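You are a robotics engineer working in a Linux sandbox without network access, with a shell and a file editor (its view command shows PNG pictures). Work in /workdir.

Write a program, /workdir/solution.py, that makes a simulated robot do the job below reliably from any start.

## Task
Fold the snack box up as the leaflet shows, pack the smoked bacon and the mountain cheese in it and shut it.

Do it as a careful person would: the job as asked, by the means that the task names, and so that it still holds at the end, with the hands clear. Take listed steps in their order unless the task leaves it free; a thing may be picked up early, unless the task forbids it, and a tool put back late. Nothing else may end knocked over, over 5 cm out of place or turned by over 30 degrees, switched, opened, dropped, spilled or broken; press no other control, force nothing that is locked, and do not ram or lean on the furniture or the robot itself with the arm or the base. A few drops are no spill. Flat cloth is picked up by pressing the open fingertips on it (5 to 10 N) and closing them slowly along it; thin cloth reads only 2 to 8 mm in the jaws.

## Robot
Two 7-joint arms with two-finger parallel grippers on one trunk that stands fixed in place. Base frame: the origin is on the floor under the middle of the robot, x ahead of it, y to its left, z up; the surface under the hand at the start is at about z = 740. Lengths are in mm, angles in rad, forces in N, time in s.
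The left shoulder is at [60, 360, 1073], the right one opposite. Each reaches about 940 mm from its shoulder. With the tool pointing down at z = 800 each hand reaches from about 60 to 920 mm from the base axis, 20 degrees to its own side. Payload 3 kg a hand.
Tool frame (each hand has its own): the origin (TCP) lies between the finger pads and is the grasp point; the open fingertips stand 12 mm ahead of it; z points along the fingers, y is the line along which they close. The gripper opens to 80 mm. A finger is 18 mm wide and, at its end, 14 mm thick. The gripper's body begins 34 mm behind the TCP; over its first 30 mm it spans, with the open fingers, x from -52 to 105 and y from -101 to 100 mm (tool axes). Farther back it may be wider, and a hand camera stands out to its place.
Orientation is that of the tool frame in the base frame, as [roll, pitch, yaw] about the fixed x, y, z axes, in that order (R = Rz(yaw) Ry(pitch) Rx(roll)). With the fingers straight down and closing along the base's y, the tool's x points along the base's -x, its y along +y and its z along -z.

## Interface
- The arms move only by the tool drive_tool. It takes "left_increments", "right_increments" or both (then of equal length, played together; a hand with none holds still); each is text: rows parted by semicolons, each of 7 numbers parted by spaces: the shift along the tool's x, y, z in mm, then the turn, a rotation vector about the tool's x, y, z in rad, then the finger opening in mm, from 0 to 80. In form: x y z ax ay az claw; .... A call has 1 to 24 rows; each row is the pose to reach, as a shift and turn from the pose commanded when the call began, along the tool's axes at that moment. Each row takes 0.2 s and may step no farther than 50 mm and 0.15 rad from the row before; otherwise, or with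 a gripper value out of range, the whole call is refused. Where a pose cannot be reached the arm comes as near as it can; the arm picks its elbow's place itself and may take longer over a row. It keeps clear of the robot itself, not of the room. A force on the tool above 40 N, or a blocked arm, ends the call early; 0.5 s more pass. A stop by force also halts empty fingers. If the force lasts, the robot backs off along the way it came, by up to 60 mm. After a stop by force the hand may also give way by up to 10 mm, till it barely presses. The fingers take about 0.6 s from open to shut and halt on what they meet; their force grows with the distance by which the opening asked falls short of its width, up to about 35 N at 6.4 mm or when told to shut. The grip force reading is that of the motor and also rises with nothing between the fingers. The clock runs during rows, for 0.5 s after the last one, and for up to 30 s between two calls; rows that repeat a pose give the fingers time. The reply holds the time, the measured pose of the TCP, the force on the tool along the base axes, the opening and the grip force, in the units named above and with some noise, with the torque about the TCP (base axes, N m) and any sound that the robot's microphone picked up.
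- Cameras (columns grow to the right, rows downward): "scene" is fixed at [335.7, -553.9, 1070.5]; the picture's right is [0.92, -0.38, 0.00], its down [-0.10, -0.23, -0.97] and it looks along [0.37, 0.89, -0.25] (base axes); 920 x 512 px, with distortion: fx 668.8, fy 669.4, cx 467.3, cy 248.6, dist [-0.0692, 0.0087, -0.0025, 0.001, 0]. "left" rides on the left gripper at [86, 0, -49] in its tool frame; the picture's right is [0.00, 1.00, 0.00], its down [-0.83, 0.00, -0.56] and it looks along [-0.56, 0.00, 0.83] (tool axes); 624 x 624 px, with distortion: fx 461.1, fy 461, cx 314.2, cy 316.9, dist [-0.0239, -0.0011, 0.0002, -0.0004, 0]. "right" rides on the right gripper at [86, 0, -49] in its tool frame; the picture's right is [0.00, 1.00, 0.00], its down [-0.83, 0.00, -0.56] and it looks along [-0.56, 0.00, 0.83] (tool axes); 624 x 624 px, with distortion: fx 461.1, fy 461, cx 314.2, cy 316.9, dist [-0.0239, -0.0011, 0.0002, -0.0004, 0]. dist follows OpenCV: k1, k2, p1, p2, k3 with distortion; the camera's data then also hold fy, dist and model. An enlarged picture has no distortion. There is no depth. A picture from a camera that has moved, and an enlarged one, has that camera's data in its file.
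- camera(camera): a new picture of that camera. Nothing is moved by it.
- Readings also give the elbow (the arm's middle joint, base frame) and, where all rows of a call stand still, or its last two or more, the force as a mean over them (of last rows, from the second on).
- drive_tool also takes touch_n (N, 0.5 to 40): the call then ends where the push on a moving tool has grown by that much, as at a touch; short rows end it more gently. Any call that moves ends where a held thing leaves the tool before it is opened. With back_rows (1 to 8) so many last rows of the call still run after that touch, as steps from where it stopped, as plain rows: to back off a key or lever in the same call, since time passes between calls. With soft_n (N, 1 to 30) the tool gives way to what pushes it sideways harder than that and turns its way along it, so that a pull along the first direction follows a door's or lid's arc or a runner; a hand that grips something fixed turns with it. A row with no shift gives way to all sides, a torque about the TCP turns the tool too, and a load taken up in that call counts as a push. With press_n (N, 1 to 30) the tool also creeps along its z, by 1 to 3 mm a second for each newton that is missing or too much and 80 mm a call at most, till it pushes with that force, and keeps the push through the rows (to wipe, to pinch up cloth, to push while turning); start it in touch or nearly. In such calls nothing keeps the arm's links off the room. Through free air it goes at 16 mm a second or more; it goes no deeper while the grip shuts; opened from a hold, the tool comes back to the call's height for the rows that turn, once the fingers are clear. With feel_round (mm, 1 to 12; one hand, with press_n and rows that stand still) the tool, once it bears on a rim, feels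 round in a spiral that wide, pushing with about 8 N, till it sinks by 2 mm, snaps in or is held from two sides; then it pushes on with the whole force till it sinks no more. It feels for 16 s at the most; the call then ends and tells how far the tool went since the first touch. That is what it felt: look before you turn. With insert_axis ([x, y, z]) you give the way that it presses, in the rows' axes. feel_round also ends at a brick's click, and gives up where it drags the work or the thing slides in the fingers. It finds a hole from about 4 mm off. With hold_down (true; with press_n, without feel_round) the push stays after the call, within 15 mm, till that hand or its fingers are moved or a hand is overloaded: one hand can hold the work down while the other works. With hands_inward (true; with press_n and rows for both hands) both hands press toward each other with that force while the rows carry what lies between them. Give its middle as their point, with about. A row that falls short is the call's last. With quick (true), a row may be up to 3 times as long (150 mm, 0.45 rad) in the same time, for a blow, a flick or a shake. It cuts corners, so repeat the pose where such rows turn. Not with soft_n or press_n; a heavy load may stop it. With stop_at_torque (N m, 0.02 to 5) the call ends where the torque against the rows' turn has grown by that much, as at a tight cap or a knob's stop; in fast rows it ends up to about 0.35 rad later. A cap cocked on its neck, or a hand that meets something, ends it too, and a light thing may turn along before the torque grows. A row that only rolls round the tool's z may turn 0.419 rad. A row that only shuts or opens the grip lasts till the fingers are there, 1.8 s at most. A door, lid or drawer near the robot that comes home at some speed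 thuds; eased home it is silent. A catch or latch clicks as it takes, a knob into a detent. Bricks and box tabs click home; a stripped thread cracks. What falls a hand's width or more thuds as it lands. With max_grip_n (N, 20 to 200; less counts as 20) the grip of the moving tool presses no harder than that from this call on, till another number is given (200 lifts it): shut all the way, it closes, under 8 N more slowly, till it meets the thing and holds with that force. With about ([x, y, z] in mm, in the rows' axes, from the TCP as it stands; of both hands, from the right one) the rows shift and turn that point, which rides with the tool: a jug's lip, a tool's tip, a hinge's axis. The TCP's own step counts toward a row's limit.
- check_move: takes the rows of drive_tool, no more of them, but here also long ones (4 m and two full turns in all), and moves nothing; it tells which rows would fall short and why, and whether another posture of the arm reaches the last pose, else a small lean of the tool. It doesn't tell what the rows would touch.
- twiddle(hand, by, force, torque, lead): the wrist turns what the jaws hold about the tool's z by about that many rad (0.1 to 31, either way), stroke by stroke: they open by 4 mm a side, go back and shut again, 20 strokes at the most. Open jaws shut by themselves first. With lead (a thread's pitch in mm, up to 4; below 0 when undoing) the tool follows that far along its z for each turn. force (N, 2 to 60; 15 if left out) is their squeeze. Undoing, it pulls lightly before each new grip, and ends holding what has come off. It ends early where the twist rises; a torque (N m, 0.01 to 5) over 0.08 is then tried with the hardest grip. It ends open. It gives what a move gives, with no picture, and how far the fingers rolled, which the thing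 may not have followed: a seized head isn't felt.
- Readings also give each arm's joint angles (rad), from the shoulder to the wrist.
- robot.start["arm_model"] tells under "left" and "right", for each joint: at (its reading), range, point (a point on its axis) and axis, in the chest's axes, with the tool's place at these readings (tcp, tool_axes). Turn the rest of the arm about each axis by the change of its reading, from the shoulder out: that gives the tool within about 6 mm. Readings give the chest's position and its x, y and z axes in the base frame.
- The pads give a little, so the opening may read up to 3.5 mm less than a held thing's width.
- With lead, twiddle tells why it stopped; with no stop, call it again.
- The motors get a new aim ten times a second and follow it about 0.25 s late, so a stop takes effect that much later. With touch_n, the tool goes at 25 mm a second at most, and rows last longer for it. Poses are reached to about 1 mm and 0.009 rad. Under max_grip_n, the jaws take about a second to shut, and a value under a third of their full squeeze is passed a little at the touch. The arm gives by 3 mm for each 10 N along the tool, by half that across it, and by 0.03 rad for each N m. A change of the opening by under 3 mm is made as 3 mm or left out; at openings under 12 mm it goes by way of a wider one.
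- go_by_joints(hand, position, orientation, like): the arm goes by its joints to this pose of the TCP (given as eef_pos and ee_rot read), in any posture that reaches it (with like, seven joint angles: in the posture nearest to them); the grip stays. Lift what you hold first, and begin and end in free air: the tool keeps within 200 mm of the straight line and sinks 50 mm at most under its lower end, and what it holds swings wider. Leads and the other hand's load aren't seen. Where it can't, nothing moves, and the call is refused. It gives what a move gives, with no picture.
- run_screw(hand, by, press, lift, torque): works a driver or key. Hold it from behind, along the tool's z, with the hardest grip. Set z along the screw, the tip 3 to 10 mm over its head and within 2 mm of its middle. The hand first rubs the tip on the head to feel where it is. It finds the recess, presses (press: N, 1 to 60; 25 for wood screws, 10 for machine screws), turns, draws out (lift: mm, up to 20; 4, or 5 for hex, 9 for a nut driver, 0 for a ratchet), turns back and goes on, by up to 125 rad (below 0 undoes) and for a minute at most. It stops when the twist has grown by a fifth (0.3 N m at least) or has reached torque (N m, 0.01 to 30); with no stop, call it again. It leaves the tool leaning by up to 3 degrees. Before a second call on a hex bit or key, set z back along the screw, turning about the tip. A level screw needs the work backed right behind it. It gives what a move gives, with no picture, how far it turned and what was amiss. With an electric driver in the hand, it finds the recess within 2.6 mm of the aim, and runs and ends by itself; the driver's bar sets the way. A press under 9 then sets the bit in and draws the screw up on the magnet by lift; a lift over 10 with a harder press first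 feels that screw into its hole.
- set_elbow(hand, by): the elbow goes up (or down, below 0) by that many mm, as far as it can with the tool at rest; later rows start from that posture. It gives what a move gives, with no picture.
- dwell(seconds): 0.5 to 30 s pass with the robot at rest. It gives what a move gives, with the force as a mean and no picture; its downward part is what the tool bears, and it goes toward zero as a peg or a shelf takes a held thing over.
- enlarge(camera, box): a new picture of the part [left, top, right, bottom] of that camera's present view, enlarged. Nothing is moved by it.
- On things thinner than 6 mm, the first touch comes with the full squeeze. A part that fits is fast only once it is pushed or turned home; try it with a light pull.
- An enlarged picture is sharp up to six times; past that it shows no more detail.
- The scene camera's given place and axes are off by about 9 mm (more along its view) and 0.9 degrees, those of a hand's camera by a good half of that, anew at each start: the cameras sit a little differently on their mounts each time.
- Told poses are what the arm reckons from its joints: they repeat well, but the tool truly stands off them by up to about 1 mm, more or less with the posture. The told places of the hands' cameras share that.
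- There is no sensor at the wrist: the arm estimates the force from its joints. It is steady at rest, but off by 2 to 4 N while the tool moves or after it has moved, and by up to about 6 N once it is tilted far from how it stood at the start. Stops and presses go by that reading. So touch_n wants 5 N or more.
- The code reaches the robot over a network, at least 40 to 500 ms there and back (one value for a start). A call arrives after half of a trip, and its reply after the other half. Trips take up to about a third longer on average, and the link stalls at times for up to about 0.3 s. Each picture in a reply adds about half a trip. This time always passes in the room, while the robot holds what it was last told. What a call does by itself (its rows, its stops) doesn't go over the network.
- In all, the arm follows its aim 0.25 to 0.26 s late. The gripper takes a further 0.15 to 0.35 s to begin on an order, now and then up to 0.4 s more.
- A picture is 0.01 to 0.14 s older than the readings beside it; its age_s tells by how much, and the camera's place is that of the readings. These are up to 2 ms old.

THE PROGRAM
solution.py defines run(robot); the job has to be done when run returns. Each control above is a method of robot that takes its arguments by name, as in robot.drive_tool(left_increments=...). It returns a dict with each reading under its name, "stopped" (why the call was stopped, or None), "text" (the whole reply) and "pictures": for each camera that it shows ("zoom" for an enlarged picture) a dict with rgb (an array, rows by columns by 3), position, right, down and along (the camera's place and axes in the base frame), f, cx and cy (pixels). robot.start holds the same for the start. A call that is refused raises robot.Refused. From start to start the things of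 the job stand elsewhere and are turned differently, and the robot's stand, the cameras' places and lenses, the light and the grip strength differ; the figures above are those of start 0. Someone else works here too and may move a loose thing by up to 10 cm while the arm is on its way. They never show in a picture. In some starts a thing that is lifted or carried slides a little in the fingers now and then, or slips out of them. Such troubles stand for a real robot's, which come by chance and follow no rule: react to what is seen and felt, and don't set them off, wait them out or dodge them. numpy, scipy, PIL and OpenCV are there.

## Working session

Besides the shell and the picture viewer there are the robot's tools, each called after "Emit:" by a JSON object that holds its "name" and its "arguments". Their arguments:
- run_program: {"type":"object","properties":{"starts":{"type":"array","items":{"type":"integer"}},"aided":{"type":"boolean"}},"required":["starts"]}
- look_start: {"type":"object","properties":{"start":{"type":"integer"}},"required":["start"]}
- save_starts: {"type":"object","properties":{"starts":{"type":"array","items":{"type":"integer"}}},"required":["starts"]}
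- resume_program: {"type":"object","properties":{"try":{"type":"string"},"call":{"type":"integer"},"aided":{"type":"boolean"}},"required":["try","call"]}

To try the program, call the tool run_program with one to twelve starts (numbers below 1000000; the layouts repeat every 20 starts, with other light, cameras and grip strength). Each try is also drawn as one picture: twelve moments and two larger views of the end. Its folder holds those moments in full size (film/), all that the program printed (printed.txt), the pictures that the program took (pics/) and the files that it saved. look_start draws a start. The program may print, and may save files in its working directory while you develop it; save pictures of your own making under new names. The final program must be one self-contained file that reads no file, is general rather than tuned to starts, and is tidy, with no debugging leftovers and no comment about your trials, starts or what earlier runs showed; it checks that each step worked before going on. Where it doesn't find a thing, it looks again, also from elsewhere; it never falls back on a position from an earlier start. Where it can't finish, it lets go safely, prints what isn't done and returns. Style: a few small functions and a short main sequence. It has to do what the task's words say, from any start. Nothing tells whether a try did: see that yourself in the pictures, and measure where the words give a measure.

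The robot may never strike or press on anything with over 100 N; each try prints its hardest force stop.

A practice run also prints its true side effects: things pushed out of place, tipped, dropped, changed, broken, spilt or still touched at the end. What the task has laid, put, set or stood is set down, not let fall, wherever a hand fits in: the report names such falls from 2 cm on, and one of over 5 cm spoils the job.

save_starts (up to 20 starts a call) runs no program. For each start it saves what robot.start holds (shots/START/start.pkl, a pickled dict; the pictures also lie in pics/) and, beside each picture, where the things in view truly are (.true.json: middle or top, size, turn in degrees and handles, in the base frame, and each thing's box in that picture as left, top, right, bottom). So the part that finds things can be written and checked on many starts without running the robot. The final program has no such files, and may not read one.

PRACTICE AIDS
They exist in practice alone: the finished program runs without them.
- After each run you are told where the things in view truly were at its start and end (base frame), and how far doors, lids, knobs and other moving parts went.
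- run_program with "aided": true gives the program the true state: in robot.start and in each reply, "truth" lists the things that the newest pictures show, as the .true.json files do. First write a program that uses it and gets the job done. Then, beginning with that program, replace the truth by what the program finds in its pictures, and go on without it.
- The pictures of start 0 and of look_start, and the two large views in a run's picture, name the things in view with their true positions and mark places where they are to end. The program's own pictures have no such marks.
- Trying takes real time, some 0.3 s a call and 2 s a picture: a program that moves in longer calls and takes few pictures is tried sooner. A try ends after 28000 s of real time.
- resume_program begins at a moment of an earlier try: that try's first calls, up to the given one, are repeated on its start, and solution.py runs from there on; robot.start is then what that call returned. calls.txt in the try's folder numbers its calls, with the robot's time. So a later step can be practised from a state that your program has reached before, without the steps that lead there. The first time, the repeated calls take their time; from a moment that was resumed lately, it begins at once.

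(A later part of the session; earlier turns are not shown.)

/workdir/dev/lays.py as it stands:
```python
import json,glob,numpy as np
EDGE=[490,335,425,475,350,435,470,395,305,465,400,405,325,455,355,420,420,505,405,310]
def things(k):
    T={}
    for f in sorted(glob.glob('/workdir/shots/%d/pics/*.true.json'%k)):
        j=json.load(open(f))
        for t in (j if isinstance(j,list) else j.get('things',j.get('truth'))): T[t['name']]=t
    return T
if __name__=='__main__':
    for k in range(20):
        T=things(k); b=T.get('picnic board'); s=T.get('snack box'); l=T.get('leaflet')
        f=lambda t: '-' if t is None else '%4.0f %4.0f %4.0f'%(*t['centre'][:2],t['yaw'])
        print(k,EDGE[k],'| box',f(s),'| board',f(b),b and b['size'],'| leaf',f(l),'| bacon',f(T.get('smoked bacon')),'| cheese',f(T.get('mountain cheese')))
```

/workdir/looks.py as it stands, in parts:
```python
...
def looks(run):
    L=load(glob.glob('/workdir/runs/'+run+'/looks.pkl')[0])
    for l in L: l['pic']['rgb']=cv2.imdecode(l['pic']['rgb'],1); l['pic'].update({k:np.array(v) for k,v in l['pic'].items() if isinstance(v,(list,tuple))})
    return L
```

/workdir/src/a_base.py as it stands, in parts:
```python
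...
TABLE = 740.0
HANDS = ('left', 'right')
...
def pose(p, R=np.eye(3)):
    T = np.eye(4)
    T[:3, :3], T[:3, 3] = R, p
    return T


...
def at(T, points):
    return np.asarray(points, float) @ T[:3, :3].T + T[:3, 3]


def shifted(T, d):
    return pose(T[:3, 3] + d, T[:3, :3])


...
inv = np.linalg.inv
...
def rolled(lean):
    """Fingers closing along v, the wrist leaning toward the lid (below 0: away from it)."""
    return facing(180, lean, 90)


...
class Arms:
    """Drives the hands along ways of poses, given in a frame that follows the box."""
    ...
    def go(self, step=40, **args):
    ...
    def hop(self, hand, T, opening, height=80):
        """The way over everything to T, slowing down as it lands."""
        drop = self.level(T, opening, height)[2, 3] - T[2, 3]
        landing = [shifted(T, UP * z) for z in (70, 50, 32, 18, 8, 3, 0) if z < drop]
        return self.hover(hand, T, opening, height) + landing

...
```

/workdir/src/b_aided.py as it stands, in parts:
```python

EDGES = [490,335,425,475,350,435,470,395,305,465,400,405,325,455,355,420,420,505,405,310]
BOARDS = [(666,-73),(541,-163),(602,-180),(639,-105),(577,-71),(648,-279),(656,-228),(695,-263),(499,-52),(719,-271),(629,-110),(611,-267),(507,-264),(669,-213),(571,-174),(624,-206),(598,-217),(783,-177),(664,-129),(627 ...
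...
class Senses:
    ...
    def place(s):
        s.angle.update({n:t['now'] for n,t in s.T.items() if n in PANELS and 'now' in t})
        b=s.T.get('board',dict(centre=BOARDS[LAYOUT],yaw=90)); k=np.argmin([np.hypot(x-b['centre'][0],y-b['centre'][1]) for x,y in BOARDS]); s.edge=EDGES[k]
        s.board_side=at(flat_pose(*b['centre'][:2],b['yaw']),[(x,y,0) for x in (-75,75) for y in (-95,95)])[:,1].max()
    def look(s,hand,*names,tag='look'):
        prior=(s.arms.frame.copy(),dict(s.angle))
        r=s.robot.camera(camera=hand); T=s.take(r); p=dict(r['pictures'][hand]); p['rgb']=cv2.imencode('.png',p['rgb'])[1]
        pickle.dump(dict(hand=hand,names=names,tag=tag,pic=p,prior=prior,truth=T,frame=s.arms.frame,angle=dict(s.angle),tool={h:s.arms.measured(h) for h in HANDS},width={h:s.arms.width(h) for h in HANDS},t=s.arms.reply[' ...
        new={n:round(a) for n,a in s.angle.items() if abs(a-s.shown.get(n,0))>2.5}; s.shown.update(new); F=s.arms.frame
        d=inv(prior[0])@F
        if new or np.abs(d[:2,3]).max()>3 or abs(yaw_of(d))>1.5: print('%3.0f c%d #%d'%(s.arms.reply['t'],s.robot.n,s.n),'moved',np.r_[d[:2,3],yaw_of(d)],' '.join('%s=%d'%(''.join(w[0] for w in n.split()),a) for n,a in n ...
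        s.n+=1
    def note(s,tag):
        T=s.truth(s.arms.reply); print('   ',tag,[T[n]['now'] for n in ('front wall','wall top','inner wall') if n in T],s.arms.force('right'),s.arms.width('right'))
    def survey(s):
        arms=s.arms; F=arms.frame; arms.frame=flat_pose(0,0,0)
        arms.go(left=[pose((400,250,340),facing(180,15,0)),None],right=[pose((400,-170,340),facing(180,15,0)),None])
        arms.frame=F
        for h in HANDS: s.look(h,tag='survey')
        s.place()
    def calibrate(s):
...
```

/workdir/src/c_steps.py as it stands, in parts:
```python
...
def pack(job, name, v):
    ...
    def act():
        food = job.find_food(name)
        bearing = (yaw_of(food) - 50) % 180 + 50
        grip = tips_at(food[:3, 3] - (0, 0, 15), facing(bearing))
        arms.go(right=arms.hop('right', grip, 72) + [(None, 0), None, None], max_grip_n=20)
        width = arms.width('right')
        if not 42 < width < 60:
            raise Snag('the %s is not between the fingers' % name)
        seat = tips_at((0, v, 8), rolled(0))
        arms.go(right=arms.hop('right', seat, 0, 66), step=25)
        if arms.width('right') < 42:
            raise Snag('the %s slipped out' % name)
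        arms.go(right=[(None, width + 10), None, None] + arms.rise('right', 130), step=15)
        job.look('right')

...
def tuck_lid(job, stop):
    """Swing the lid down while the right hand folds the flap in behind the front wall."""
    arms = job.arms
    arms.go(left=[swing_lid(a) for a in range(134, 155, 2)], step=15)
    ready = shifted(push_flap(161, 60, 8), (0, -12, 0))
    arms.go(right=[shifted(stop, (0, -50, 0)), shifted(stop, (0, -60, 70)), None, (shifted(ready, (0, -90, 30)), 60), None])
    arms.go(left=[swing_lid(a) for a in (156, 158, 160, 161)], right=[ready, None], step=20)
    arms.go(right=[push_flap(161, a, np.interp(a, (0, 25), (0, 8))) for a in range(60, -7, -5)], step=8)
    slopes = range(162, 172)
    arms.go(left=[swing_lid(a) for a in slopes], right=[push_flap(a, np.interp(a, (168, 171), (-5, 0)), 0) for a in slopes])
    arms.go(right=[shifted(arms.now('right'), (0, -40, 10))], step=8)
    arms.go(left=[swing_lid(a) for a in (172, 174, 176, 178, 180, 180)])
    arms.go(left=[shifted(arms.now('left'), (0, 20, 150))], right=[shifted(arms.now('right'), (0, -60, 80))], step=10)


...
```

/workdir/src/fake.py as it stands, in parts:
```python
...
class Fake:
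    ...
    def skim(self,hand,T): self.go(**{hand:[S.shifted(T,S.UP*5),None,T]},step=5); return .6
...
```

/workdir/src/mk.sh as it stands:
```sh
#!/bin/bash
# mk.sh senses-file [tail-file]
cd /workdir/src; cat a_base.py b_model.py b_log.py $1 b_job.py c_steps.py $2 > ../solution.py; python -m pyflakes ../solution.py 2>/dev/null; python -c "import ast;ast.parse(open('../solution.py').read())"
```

```bash
cd /workdir; cat vis.py looks.py src/fake.py src/b_log.py; ls; ls runs | tail -20
```

```text
import cv2,numpy as np,json
def load(f):
    p=json.load(open(f[:-4]+'.json')); p={k:(np.array(v) if isinstance(v,list) else v) for k,v in p.items()}; p['rgb']=cv2.imread(f)[...,::-1]; return p
def proj(p,P):
    Q=(P-p['position'])@np.array([p['right'],p['down'],p['along']]).T
    a=Q[...,0]/Q[...,2]; b=Q[...,1]/Q[...,2]; k=p.get('dist',np.zeros(5)); r=a*a+b*b; g=1+k[0]*r+k[1]*r*r
    u=p['f']*(a*g+2*k[2]*a*b+k[3]*(r+2*a*a))+p['cx']; v=p.get('fy',p['f'])*(b*g+k[2]*(r+2*b*b)+2*k[3]*a*b)+p['cy']
    u=np.where((Q[...,2]<5)|(r>2),-1,u)
    return np.stack([u,v],-1)
def plane(p,o,e1,e2,r1,r2,s,grid=10):
    a=np.arange(r1[0],r1[1],s); b=np.arange(r2[0],r2[1],s)
    P=np.array(o,float)+a[None,:,None]*np.array(e1)+b[:,None,None]*np.array(e2)
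    uv=proj(p,P).astype('f4'); im=cv2.remap(np.ascontiguousarray(p['rgb'][...,::-1]),uv[...,0],uv[...,1],cv2.INTER_CUBIC)
    if grid:
        ov=im.copy()
        for x in np.arange(np.ceil(r1[0]/grid)*grid,r1[1],grid):
            c=int(round((x-r1[0])/s)); cv2.line(ov,(c,0),(c,im.shape[0]),(255,255,255),1)
            if x%(2*grid)==0: cv2.putText(im,'%d'%x,(c-10,12),0,.4,(0,255,0),1)
        for y in np.arange(np.ceil(r2[0]/grid)*grid,r2[1],grid):
            c=int(round((y-r2[0])/s)); cv2.line(ov,(0,c),(im.shape[1],c),(255,255,255),1)
            if y%(2*grid)==0: cv2.putText(im,'%d'%y,(0,c+4),0,.4,(0,255,0),1)
        im=cv2.addWeighted(im,.8,ov,.2,0)
    return im
import sys,glob,cv2,numpy as np; from calls import load
def looks(run):
    L=load(glob.glob('/workdir/runs/'+run+'/looks.pkl')[0])
    for l in L: l['pic']['rgb']=cv2.imdecode(l['pic']['rgb'],1); l['pic'].update({k:np.array(v) for k,v in l['pic'].items() if isinstance(v,(list,tuple))})
    return L
"""dry run of solution.py with a fake robot (catches python errors; gives the row list)"""
import sys,pickle,json,glob,numpy as np,os
from scipy.spatial.transform import Rotation as Rot
sys.path.insert(0,'/workdir'); sys.path.insert(0,'/workdir/dev'); os.chdir('/tmp')
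import solution as S
from lays import things
class Fake:
    class Refused(Exception): pass
    def __init__(s,k):
        s.start=pickle.load(open(f'/workdir/shots/{k}/start.pkl','rb')); s.r=dict(s.start); s.start['truth']=list(things(k).values()); s.t=0; s.rows=[]
        s.T={h:S.pose(s.r[h+'_eef_pos'],Rot.from_euler('xyz',s.r[h+'_ee_rot']).as_matrix()) for h in S.HANDS}; s.w={h:80 for h in S.HANDS}
    def drive_tool(s,**k):
        T0=dict(s.T); R={h:[np.array(r.split(),float) for r in k[h+'_increments'].split(';')] for h in S.HANDS if h+'_increments' in k}
        import traceback; where='/'.join(f.name for f in traceback.extract_stack()[2:-2] if f.name not in ('retry','<lambda>','act','run'))
        for i in range(len(next(iter(R.values())))):
            for h in R:
                v=R[h][i]; s.T[h]=T0[h]@S.pose(v[:3],Rot.from_rotvec(v[3:6]).as_matrix()); s.w[h]=v[6]; assert 0<=v[6]<=80,v
            s.rows.append((where,dict(s.T),dict(s.w))); s.t+=.2
        s.t+=.8; return s.rep()
    def rep(s):
        r={'t':s.t,'stopped':None,'text':'heard: click\n'}
        for h in S.HANDS:
            r[h+'_eef_pos']=s.T[h][:3,3]; r[h+'_ee_rot']=Rot.from_matrix(s.T[h][:3,:3]).as_euler('xyz'); r[h+'_grip_width']=s.w[h]; r[h+'_contact_force']=np.array([0,0,15.])
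        return r
    def dwell(s,seconds): s.t+=seconds; return s.rep()
    def camera(s,camera): return {'pictures':s.start['pictures']}
def dry(k):
    f=Fake(k); S.Arms.tip_height=lambda s,h: 5 if s.now(h)[2,3]>1e9 else (1. if s.aim[h][2,3]-740<15.5 or True else 5)
    def skim(self,hand,T): self.go(**{hand:[S.shifted(T,S.UP*5),None,T]},step=5); return .6
    S.Arms.elbow_up=lambda s,h: None; S.Arms.hold=lambda s,h,T,w: s.go(**{h:s.hop(h,T,w)})
    def retry(job,what,act,done,tries=4): act(); done()
    S.retry=retry
    import inspect
    S.Arms.width=lambda s,h: (50 if inspect.stack()[2].function=='retry' and 'food' in inspect.stack()[1].frame.f_locals else 9 if inspect.stack()[1].function=='pinch_front' else s.reply[h+'_grip_width'])
    S.Senses.look=lambda s,*a,**k: None
    S.Senses.note=lambda s,*a,**k: None
    old=S.Job.expect
    S.run(f); return f
if __name__=='__main__':
    f=dry(int(sys.argv[1])); print(len(f.rows),f.t)


import pickle,sys
np.set_printoptions(precision=1, suppress=True, linewidth=200)
class Logged:
    def __init__(s,r): s.r=r; s.start=r.start; s.f=open('calls.pkl','wb'); s.n=0
    def __getattr__(s,name):
        def call(**k):
            R=getattr(s.r,name)(**k); s.n+=1
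            fr=sys._getframe(1); st=[]
            while fr and fr.f_code.co_name!='run': st.append(fr.f_code.co_name); fr=fr.f_back
            st=[x for x in st[::-1] if x not in('retry','go','act','attempt','<lambda>')]
            odd=[l for l in R['text'].split('\n') if ('out of reach' in l or 'leant' in l or 'heard' in l or 'stopped' in l)]
            if odd: print('  c%d'%s.n,'/'.join(st),' | '.join(odd).replace(' out of reach, approached as far as the arm can','').replace('; the commanded pose is now the measured one','').replace(' (the readings are from after the stop)','')[:230])
            pickle.dump(dict(n=s.n,name=name,where=st,args=k,reply={a:b for a,b in R.items() if a!='pictures'}),s.f); s.f.flush()
            return R
        return call
ang.py
calls.py
dev
geo.py
lay.py
looks.py
mont.py
pics
runs
shots
solution.py
src
start0
tab.py
view
vis.py
044_start6
045_start6
046_start6
047_start6
048_start6
049_start6
050_start6
051_start6
052_start6
053_start6
054_start6
055_start0
055_start6
055_start8
056_start8
057_start0
057_start12
057_start3
057_start6
057_start8
```

View /workdir/start0/pics/000_scene.png

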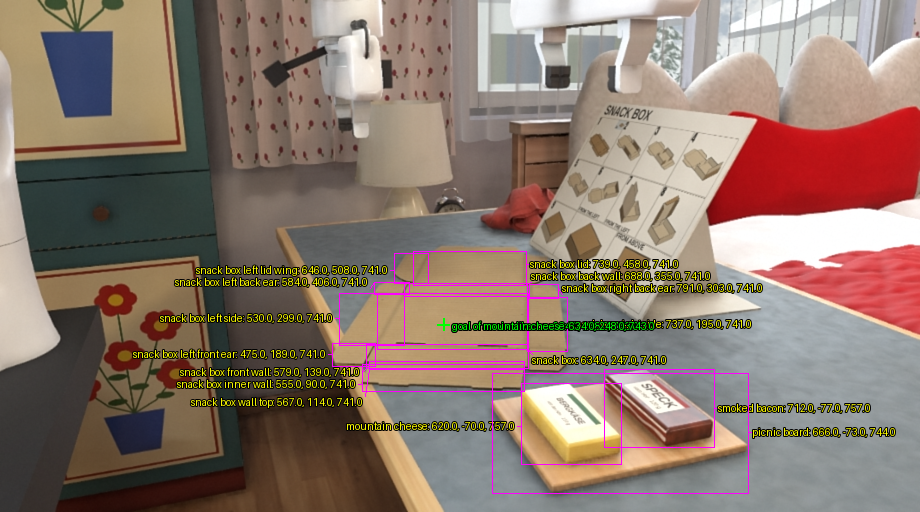

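```bash
cd /workdir; cat > /tmp/s1.py <<'E'
import sys; sys.path.insert(0,'/workdir')
from looks import *; import vis
ims=[]
for r in ('057_start0','057_start12','057_start3','057_start6','057_start8'):
    L=looks(r); print(r,len(L),[ (l['tag'],l['hand']) for l in L[:10]])
    ims.append(np.vstack([cv2.resize(l['pic']['rgb'][...,::-1],(380,380),interpolation=cv2.INTER_AREA) for l in L[:2]]))
cv2.imwrite('/workdir/view/m.png',np.hstack(ims))
E
python /tmp/s1.py; cat calls.py | head -20; cat dev/lays.py
```

```text
057_start0 40 [('survey', 'left'), ('survey', 'right'), ('look', 'left'), ('look', 'left'), ('look', 'left'), ('look', 'left'), ('cal', 'left'), ('cal', 'left'), ('cal', 'left'), ('cal', 'right')]
057_start12 20 [('survey', 'left'), ('survey', 'right'), ('look', 'left'), ('look', 'left'), ('cal', 'left'), ('cal', 'left'), ('cal', 'left'), ('cal', 'right'), ('cal', 'right'), ('cal', 'right')]
057_start3 47 [('survey', 'left'), ('survey', 'right'), ('look', 'left'), ('look', 'left'), ('look', 'left'), ('look', 'left'), ('cal', 'left'), ('cal', 'left'), ('cal', 'left'), ('cal', 'right')]
057_start6 45 [('survey', 'left'), ('survey', 'right'), ('look', 'left'), ('look', 'left'), ('cal', 'left'), ('cal', 'left'), ('cal', 'left'), ('cal', 'right'), ('cal', 'right'), ('cal', 'right')]
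057_start8 25 [('survey', 'left'), ('survey', 'right'), ('look', 'left'), ('look', 'left'), ('look', 'left'), ('look', 'left'), ('cal', 'left'), ('cal', 'left'), ('cal', 'left'), ('cal', 'right')]
import pickle,sys,numpy as np,os
sys.path.insert(0,'/workdir/dev')
np.set_printoptions(precision=2,suppress=True,linewidth=220)
def load(f):
    L=[]
    with open(f,'rb') as h:
        while True:
            try: L.append(pickle.load(h))
            except EOFError: return L
if __name__=='__main__':
    from arm import clear,ARM
    import glob
    L=load(glob.glob('/workdir/runs/'+sys.argv[1]+'/calls.pkl')[0]); a,b=int(sys.argv[2]),int(sys.argv[3]); Q=len(sys.argv)>4
    for c in L:
        r=c['reply']
        if a<=c['n']<=b and 'left_eef_pos' in r:
            hs=[h for h in('left','right') if h+'_increments' in c['args']]
            ql,qr=np.array(r['left_joint angles']),np.array(r['right_joint angles']); cl=clear(ql,qr)
            f=lambda v:' '.join('%.0f'%x for x in v)
            print(c['n'],'%.0f'%r['t'],c['where'][-1] if c['where'] else '',''.join(h[0] for h in hs),'L',f(r['left_eef_pos']),'|',f(r['left_contact_force']),'R',f(r['right_eef_pos']),'|',f(r['right_contact_force']),'clr %.0f(%d,%d)'%cl,*((ql,qr,'sw %.0f %.0f'%(ARM['left'].swivel(ql),ARM['right'].swivel(qr))) if Q else ()))
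import json,glob,numpy as np
EDGE=[490,335,425,475,350,435,470,395,305,465,400,405,325,455,355,420,420,505,405,310]
def things(k):
    T={}
    for f in sorted(glob.glob('/workdir/shots/%d/pics/*.true.json'%k)):
        j=json.load(open(f))
        for t in (j if isinstance(j,list) else j.get('things',j.get('truth'))): T[t['name']]=t
    return T
if __name__=='__main__':
    for k in range(20):
        T=things(k); b=T.get('picnic board'); s=T.get('snack box'); l=T.get('leaflet')
        f=lambda t: '-' if t is None else '%4.0f %4.0f %4.0f'%(*t['centre'][:2],t['yaw'])
        print(k,EDGE[k],'| box',f(s),'| board',f(b),b and b['size'],'| leaf',f(l),'| bacon',f(T.get('smoked bacon')),'| cheese',f(T.get('mountain cheese')))
```

View /workdir/view/m.png

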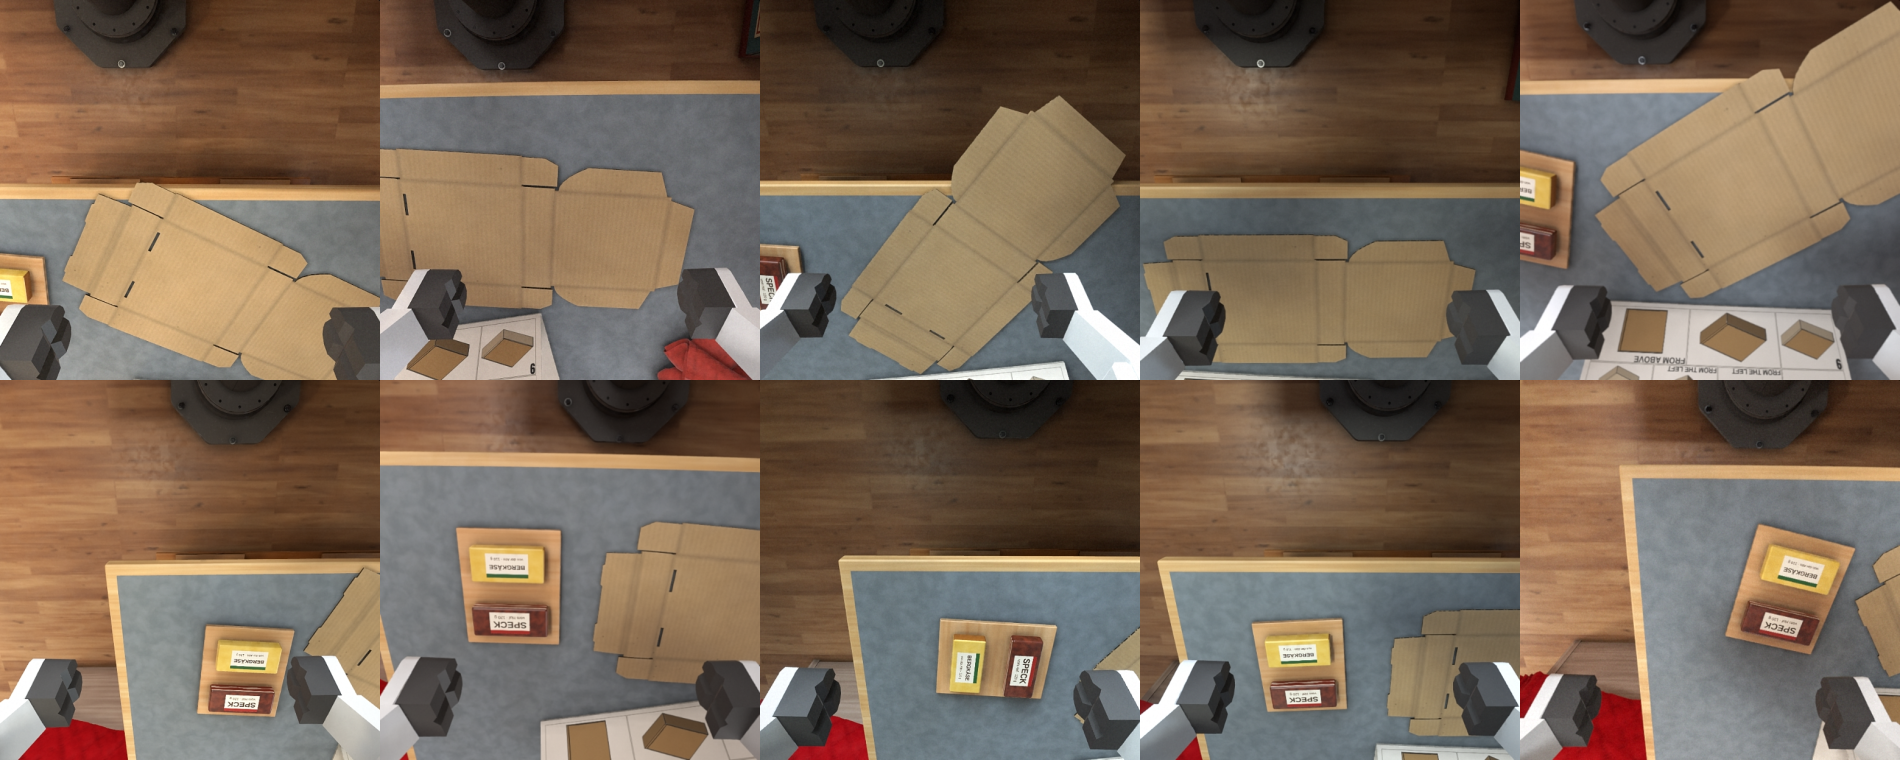

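```bash
cd /workdir; cat > src/b_pic.py <<'E'


# ---------------------------------------------------------------- pictures

class Picture:
    """One camera picture.  Its warmth, log(red / blue), tells card and wood from the grey top."""

    def __init__(self, data, mount=np.zeros(6)):
        self.data, self.mount = data, mount
        self.log = np.log(cv2.GaussianBlur(data['rgb'].astype(np.float32), (0, 0), 0.8) + 6)
        self.warmth = self.log[..., 0] - self.log[..., 2]

    def camera(self, mount=None):
        """The camera's pose, corrected by how it truly sits on its mount."""
        d, m = self.data, self.mount if mount is None else mount
        told = pose(d['position'], np.c_[d['right'], d['down'], d['along']])
        return told @ pose(m[:3], Rotation.from_rotvec(np.radians(m[3:])).as_matrix())

    def project(self, points, mount=None):
        d, p = self.data, at(inv(self.camera(mount)), points)
        x, y = np.moveaxis(p[..., :2] / np.maximum(p[..., 2:], 1), -1, 0)
        k1, k2, p1, p2, _ = d['dist']
        r = np.minimum(x * x + y * y, 2)
        gain = 1 + k1 * r + k2 * r * r
        x, y = np.clip((x, y), -9, 9)
        return np.stack([d['cx'] + d['f'] * (x * gain + 2 * p1 * x * y + p2 * (r + 2 * x * x)),
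                         d['cy'] + d['fy'] * (y * gain + 2 * p2 * x * y + p1 * (r + 2 * y * y))], -1)


def sample(image, pixels, outside=np.nan):
    return cv2.remap(image, pixels.astype(np.float32), None, cv2.INTER_LINEAR, borderValue=[outside] * 4)


def grid(xs, ys, z=0):
    return np.stack(np.broadcast_arrays(xs[:, None], ys, TABLE + z), -1)


def table_edge(pictures):
    """The x of the table's front edge, which lies a rim's width before the grey top begins."""
    xs, votes = np.arange(220., 620), 0
    for picture in pictures:
        warmth = sample(picture.warmth, picture.project(grid(xs, np.arange(-400., 600, 4))))
        votes = votes + ((warmth[:-16] > 0.3) & (warmth[8:-8] < 0.2) & (warmth[16:] < 0.2)).sum(1)
    return xs[np.convolve(votes, np.ones(7), 'same').argmax()] + 4 - 17
E
cat > /tmp/s2.py <<'E'
import sys; sys.path.insert(0,'/workdir')
from looks import *
exec(open('/workdir/src/a_base.py').read()+open('/workdir/src/b_model.py').read()+open('/workdir/src/b_pic.py').read())
for r in ('057_start0','057_start12','057_start3','057_start6','057_start8','055_start0','055_start8'):
    L=looks(r); P=[Picture(l['pic']) for l in L[:2]]
    print(r,table_edge(P),table_edge(P[:1]),table_edge(P[1:]),[np.percentile(p.warmth[400:],[10,90]).round(2) for p in P])
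E
python /tmp/s2.py
```

```text
057_start0 467.0 467.0 456.0 [array([-0.01,  0.54]), array([-0.03,  0.75])]
057_start12 309.0 310.0 301.0 [array([-0.05,  0.54]), array([-0.04,  0.54])]
057_start3 450.0 457.0 450.0 [array([-0.15,  0.42]), array([-0.18,  0.6 ])]
057_start6 463.0 463.0 453.0 [array([-0.09,  0.48]), array([-0.15,  0.56])]
057_start8 318.0 309.0 318.0 [array([-0.09,  0.48]), array([-0.05,  0.7 ])]
055_start0 467.0 467.0 456.0 [array([-0.01,  0.54]), array([-0.03,  0.75])]
055_start8 318.0 309.0 318.0 [array([-0.09,  0.48]), array([-0.05,  0.7 ])]
```

```bash
cd /workdir; python - <<'E'
import re
s=open('src/b_aided.py').read()
s=s.replace("EDGES = [490,335,425,475,350,435,470,395,305,465,400,405,325,455,355,420,420,505,405,310]","EDGES = {0:461,12:305,3:454,6:458,8:313}")
s=s.replace("s.edge=EDGES[k]","s.edge=EDGES.get(k)")
s=s.replace("s.n+=1\n    def note","s.n+=1; return Picture(r['pictures'][hand])\n    def note")
s=s.replace("""        for h in HANDS: s.look(h,tag='survey')
        s.place()""","""        e=[table_edge([s.look(h,tag='survey')]) for h in HANDS]
        s.place(); s.edge=np.mean(e); print('edge',e)""")
open('src/b_aided.py','w').write(s)
s=open('src/mk.sh').read().replace('b_model.py b_log.py','b_model.py b_pic.py b_log.py'); open('src/mk.sh','w').write(s)
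s=open('src/fake.py').read()
s=s.replace("    S.Senses.look=lambda s,*a,**k: None\n","    S.Senses.look=lambda s,*a,**k: None\n    S.table_edge=lambda p: {0:461,12:305,3:454,6:458,8:313}[k]\n")
s=s.replace("    def skim(self,hand,T): self.go(**{hand:[S.shifted(T,S.UP*5),None,T]},step=5); return .6\n","    def ce(self,hand,place,inward,push=16): self.go(**{hand:self.hop(hand,place(-6,10),0)+[place(-6,0),place(9,0)]}); return 9,0\n    S.Arms.catch_edge=ce\n")
open('src/fake.py','w').write(s)
E
src/mk.sh b_aided.py; cd src; for k in 6 8; do python fake.py $k | tail -3; done; cat chk.py off.py
```

```text
  c172 shut/wait heard: click
The box is folded, packed and shut.
1782 530.9999999999898
  c198 shut/wait heard: click
The box is folded, packed and shut.
1972 589.7999999999998
import sys; from fake import *
from arm import *
def check(k):
    f=dry(k); q={h:np.array(f.start[h+'_joint angles']) for h in S.HANDS}; last={h:None for h in S.HANDS}; out={}; e={}
    for i,(where,T,w) in enumerate(f.rows):
        if i%2: continue
        for h in S.HANDS:
            if last[h] is not T[h]:
                q[h],e[h]=ARM[h].ik(T[h],q[h],{'left':3,'right':-15}[h],12)
                if e[h]>1: q[h],e[h]=ARM[h].ik(T[h],q[h],None,20)
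                last[h]=T[h]
        c=clear(q['left'],q['right']); o=out.setdefault('/'.join(where.split('/')[:3]).replace('dry/',''),[99,None,0,None])
        if c[0]<o[0]: o[0]=c[0]; o[1]=(i,c[1],c[2])
        for h in S.HANDS:
            if e[h]>o[2]: o[2]=e[h]; o[3]=(i,h[0],np.round(q[h],1).tolist())
    print('==',k)
    for n,o in out.items():
        if o[0]<12 or o[2]>1.5: print('  ',n,'clear %.0f'%o[0],tuple(map(int,o[1])) if o[1] else '','' if o[2]<1.5 else 'IK %.0f %s'%(o[2],o[3]))
for k in sys.argv[1:]: check(int(k))
import sys; sys.path[:0]=['/workdir','/workdir/dev']
from solution import *
from arm import ARM,clear
from lays import things,EDGE
def board_side(k):
    b=things(k)['picnic board']; return at(flat_pose(*b['centre'][:2],b['yaw']),[(x,y,0) for x in (-75,75) for y in (-95,95)])[:,1].max()
def place(k,dx=105,dy=255): return flat_pose(EDGE[k]+dx,board_side(k)+dy,0)
def solve(h,T,sw=0):
    a=ARM[h]; best=None
    for d in (0,1.5,-1.5,-3):
        v=T[:2,3]-a.P[0][:2]; q=a.q0.copy(); q[:]=(np.arctan2(v[1],v[0])*(-1 if h=='left' else 1),.5,0,2.1,0,.5,d); T0=a.tool(q)
        for s in (.33,.66,1): q,e=a.ik(between(T0,T,s),q,sw,25)
        if best is None or e<best[1]: best=q,e
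        if e<1 and abs(a.swivel(q)-sw)<2: return q,e
    return best
def anysw(h,T,sws=(0,15,-15,30,-30,45)):
    for sw in sws:
        q,e=solve(h,T,sw)
        if e<1: return q,ARM[h].swivel(q)
    return None,None
def hand_spheres(T):
    H=[(0,y,zz,31) for y in np.linspace(-72,72,11) for zz in (-63,-85)]+[(-34,y,zz,19) for y in (-12,12) for zz in (-60,-80)]+[(90,0,-60,24),(65,0,-72,9),(50,0,-80,9),(40,0,-85,9),(40,0,-128,28)]+[(0,0,z,45) for z in (-130,-160,-190)]
    H=np.array(H,float); return at(T,H[:,:3]),H[:,3]
def hh(TL,TR):
    a,ra=hand_spheres(TL); b,rb=hand_spheres(TR); return (np.linalg.norm(a[:,None]-b[None],axis=2)-ra[:,None]-rb[None]).min()
```

```bash
cd /workdir; python - <<'E'
s=open('src/c_steps.py').read()
old="""    arms.go(right=[shifted(stop, (0, -50, 0)), shifted(stop, (0, -60, 70)), None, (shifted(ready, (0, -90, 30)), 60), None])
"""
new="""    arms.go(right=[shifted(stop, (0, -50, 0)), shifted(stop, (0, -80, 70)), pose((0, -250, 125), rolled(-30)),
                   (shifted(ready, (0, -70, 30)), 60), None])
"""
assert old in s; open('src/c_steps.py','w').write(s.replace(old,new))
s=open('src/chk.py').read()
s=s.replace("from arm import *","from arm import *\nfrom off import hh")
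s=s.replace("[99,None,0,None])","[99,None,0,None,99]); o[4]=min(o[4],hh(T['left'],T['right']))")
s=s.replace("if o[0]<12 or o[2]>1.5: print('  ',n,","if o[0]<12 or o[2]>1.5 or o[4]<15: print('  ',n,'hh %.0f'%o[4],")
s=s.replace("    f=dry(k);","    import io,contextlib\n    with contextlib.redirect_stdout(io.StringIO()): f=dry(k)\n    pass;")
open('src/chk.py','w').write(s)
E
src/mk.sh b_aided.py; cd src; (timeout 500 python chk.py 6 0 > /tmp/c1.txt 2>&1 & timeout 500 python chk.py 8 3 > /tmp/c2.txt 2>&1; wait); cat /tmp/c1.txt /tmp/c2.txt | cut -c1-170
```

```text
== 6
   square_up/go hh 99 clear 99  IK 64 (38, 'r', [2.9, -1.2, -2.3, 1.5, -0.7, 0.7, 0.7])
   calibrate/view hh 95 clear 95 (88, 7, 7) IK 17 (170, 'r', [2.9, -0.7, -2.2, 2.0, -0.5, 0.5, 1.9])
   calibrate/park hh 99 clear 99  IK 17 (172, 'r', [2.9, -0.7, -2.2, 2.0, -0.5, 0.5, 1.9])
   fold_sides/far hh 20 clear 72 (294, 7, 7) IK 262 (214, 'r', [2.9, -0.9, -2.4, 2.1, 0.5, -0.0, 1.5])
   fold_sides/near hh 17 clear 30 (378, 5, 7) IK 227 (430, 'r', [2.9, -1.0, -2.2, 2.2, 1.0, -0.6, 1.0])
   fold_ears/pin hh 68 clear 66 (450, 5, 7) IK 124 (474, 'r', [2.9, -0.4, -2.3, 2.6, 0.0, -0.1, 1.9])
   fold_ears/turn_ear hh 22 clear 28 (598, 7, 7) IK 61 (684, 'r', [2.9, -1.2, -2.2, 1.6, -1.0, 0.8, 1.1])
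   fold_front/raise_front hh 60 clear 65 (756, 5, 7) IK 73 (830, 'r', [2.9, -0.8, -2.4, 2.0, -0.5, 0.3, 0.8])
   fold_front/roll_front hh 15 clear 36 (892, 7, 7) IK 129 (884, 'r', [2.9, -0.9, -2.4, 2.0, -0.4, 0.3, 0.7])
   fold_front/lock_front hh 20 clear 34 (904, 7, 7) IK 44 (900, 'r', [2.9, -1.2, -2.1, 1.7, -1.1, 1.0, 1.2])
   crease_lid/crease hh 8 clear 30 (944, 7, 7) IK 464 (1044, 'r', [2.9, -0.9, -2.5, 2.0, 0.5, -0.0, 1.6])
   raise_lid/pinch_front hh 35 clear 99  IK 445 (1310, 'r', [2.9, -0.9, -2.5, 2.0, 0.4, 0.0, 1.7])
   raise_lid/let_go_front hh 99 clear 99  IK 2 (1432, 'r', [2.9, -0.8, -2.5, 2.1, -0.9, 0.6, 1.1])
   pack/find_food hh 99 clear 99  IK 15 (1514, 'r', [2.9, -0.8, -2.1, 1.9, -0.8, 1.0, 1.2])
   pack/go hh 99 clear 99  IK 30 (1500, 'r', [2.9, -1.1, -2.2, 1.8, -1.2, 0.9, 1.3])
   shut/tuck_lid hh 43 clear 44 (1726, 7, 7) IK 2 (1732, 'r', [2.9, -0.6, -2.5, 2.2, -0.4, 0.4, -1.0])
== 0
   fold_sides/near hh 17 clear -27 (446, 5, 6) 
   fold_ears/pin hh 68 clear 40 (634, 5, 7) IK 594 (638, 'r', [0.3, 1.4, 1.5, 0.7, 1.6, -0.6, -2.0])
   fold_ears/turn_ear hh 22 clear 5 (614, 7, 7) IK 2562 (674, 'r', [2.9, 0.7, 1.8, 0.1, 2.6, -0.6, -3.6])
   fold_front/raise_front hh 54 clear 99  IK 2439 (830, 'r', [2.9, 0.7, 1.9, 0.1, 2.7, -0.6, -3.6])
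   fold_front/roll_front hh 15 clear 99  IK 2490 (906, 'r', [2.9, 0.7, 1.8, 0.1, 2.6, -0.6, -3.6])
   fold_front/lock_front hh 20 clear 99  IK 2480 (918, 'r', [2.9, 0.7, 2.0, 0.1, 2.8, -0.6, -3.6])
   crease_lid/crease hh 8 clear 99  IK 2466 (1062, 'r', [2.9, 0.5, 1.8, 0.1, 2.5, -0.6, -3.6])
   raise_lid/pinch_front hh 35 clear 99  IK 2418 (1330, 'r', [2.9, 0.5, 1.8, 0.1, 2.5, -0.6, -3.6])
   raise_lid/go hh 41 clear 99  IK 2213 (1372, 'r', [2.9, 1.7, 1.6, 0.1, 2.9, -0.6, -3.6])
   raise_lid/let_go_front hh 99 clear 99  IK 2419 (1448, 'r', [2.9, 0.7, 2.0, 0.1, 2.8, -0.6, -3.6])
   pack/find_food hh 99 clear 99  IK 2367 (1536, 'r', [2.9, 0.7, 2.0, 0.1, 2.8, -0.6, -3.6])
   pack/go hh 99 clear 99  IK 2454 (1520, 'r', [2.9, 0.7, 2.1, 0.1, 2.8, -0.6, -3.6])
   shut/stand_back_wall hh 99 clear 99  IK 2373 (1612, 'r', [2.9, 0.6, 1.9, 0.1, 2.7, -0.6, -3.6])
   shut/tuck_lid hh 43 clear 99  IK 2271 (1712, 'r', [2.9, 0.6, 1.7, 0.1, 2.5, -0.6, -3.6])
   shut/go hh 99 clear 99  IK 2323 (1800, 'r', [2.9, 0.8, 1.9, 0.1, 2.8, -0.6, -3.6])
== 8
   fold_sides/near hh 14 clear 4 (498, 5, 7) 
   fold_front/roll_front hh 15 clear 15 (948, 7, 7) 
   crease_lid/crease hh 8 clear 8 (1474, 7, 7) IK 3 (1432, 'l', [-2.9, -0.6, 2.6, 2.3, 0.8, 0.4, -1.0])
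   raise_lid/pinch_front hh 35 clear 35 (1496, 7, 7) IK 4 (1498, 'r', [0.9, 1.0, 0.1, 1.2, 0.6, 0.5, 2.1])
   pack/go hh 99 clear 99  IK 73 (1726, 'r', [1.0, 0.3, -0.3, 2.4, 0.2, 0.5, 2.1])
   shut/stand_back_wall hh 99 clear 99  IK 3 (1810, 'l', [-2.9, -0.8, 2.2, 2.1, 1.1, 1.3, -1.4])
== 3
   square_up/go hh 99 clear 99  IK 419 (78, 'r', [2.9, -0.8, -2.6, 2.2, -0.4, 0.1, 1.0])
   calibrate/view hh 95 clear 99  IK 197 (196, 'r', [2.9, -1.0, -2.1, 1.7, -0.9, 0.8, 2.1])
   calibrate/park hh 99 clear 99  IK 197 (198, 'r', [2.9, -1.0, -2.1, 1.7, -0.9, 0.8, 2.1])
   fold_sides/far hh 20 clear 99  IK 563 (240, 'r', [2.9, -1.1, -2.4, 1.5, 2.7, -0.3, -0.5])
   fold_sides/near hh 17 clear 99  IK 524 (340, 'r', [2.9, -1.1, -2.3, 1.5, 2.5, -0.4, -0.4])
   fold_ears/pin hh 68 clear 99  IK 825 (500, 'r', [2.9, -0.1, -2.9, 2.6, 2.9, -0.1, -0.7])
   fold_ears/turn_ear hh 22 clear 99  IK 726 (672, 'r', [2.9, -1.2, -2.3, 0.8, 2.3, -0.6, -2.3])
   fold_front/raise_front hh 60 clear 99  IK 525 (812, 'r', [2.9, -1.1, -2.3, 1.3, 2.1, -0.6, -1.9])
   fold_front/roll_front hh 15 clear 99  IK 662 (920, 'r', [2.9, -1.3, -2.2, 1.2, 2.0, -0.6, -1.7])
   fold_front/lock_front hh 20 clear 99  IK 699 (926, 'r', [2.9, -1.3, -2.3, 1.1, 2.1, -0.6, -1.9])
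   crease_lid/crease hh 8 clear 99  IK 747 (1070, 'r', [2.9, -1.1, -2.5, 1.5, 2.7, -0.3, -0.4])
   raise_lid/pinch_front hh 35 clear 99  IK 726 (1336, 'r', [2.9, -1.1, -2.4, 1.4, 2.6, -0.4, -0.3])
   raise_lid/go hh 48 clear 99  IK 445 (1380, 'r', [2.9, -1.2, -2.3, 1.4, 2.1, -0.6, -1.9])
   raise_lid/let_go_front hh 99 clear 99  IK 482 (1470, 'r', [2.9, -0.9, -2.3, 1.4, 2.3, -0.6, -2.0])
   pack/find_food hh 99 clear 99  IK 669 (1532, 'r', [2.9, -1.0, -2.2, 1.2, 2.1, -0.6, -1.8])
   pack/go hh 99 clear 99  IK 669 (1530, 'r', [2.9, -1.0, -2.2, 1.2, 2.1, -0.6, -1.8])
   shut/stand_back_wall hh 99 clear 99  IK 567 (1596, 'r', [2.9, -1.0, -2.2, 1.3, 2.2, -0.6, -1.9])
   shut/tuck_lid hh 43 clear 99  IK 366 (1736, 'r', [2.9, -1.1, -2.2, 1.4, 2.2, -0.6, -3.6])
   shut/go hh 99 clear 97 (1776, 7, 7) IK 271 (1790, 'r', [2.9, -0.8, -2.4, 1.6, 2.5, -0.6, -2.3])
```

```bash
cd /workdir; sed -i 's/bearing = (yaw_of(food) - 50) % 180 + 50/bearing = (yaw_of(food) - 115) % 180 + 115/' src/c_steps.py; src/mk.sh b_aided.py
```

```text
(no output)
```

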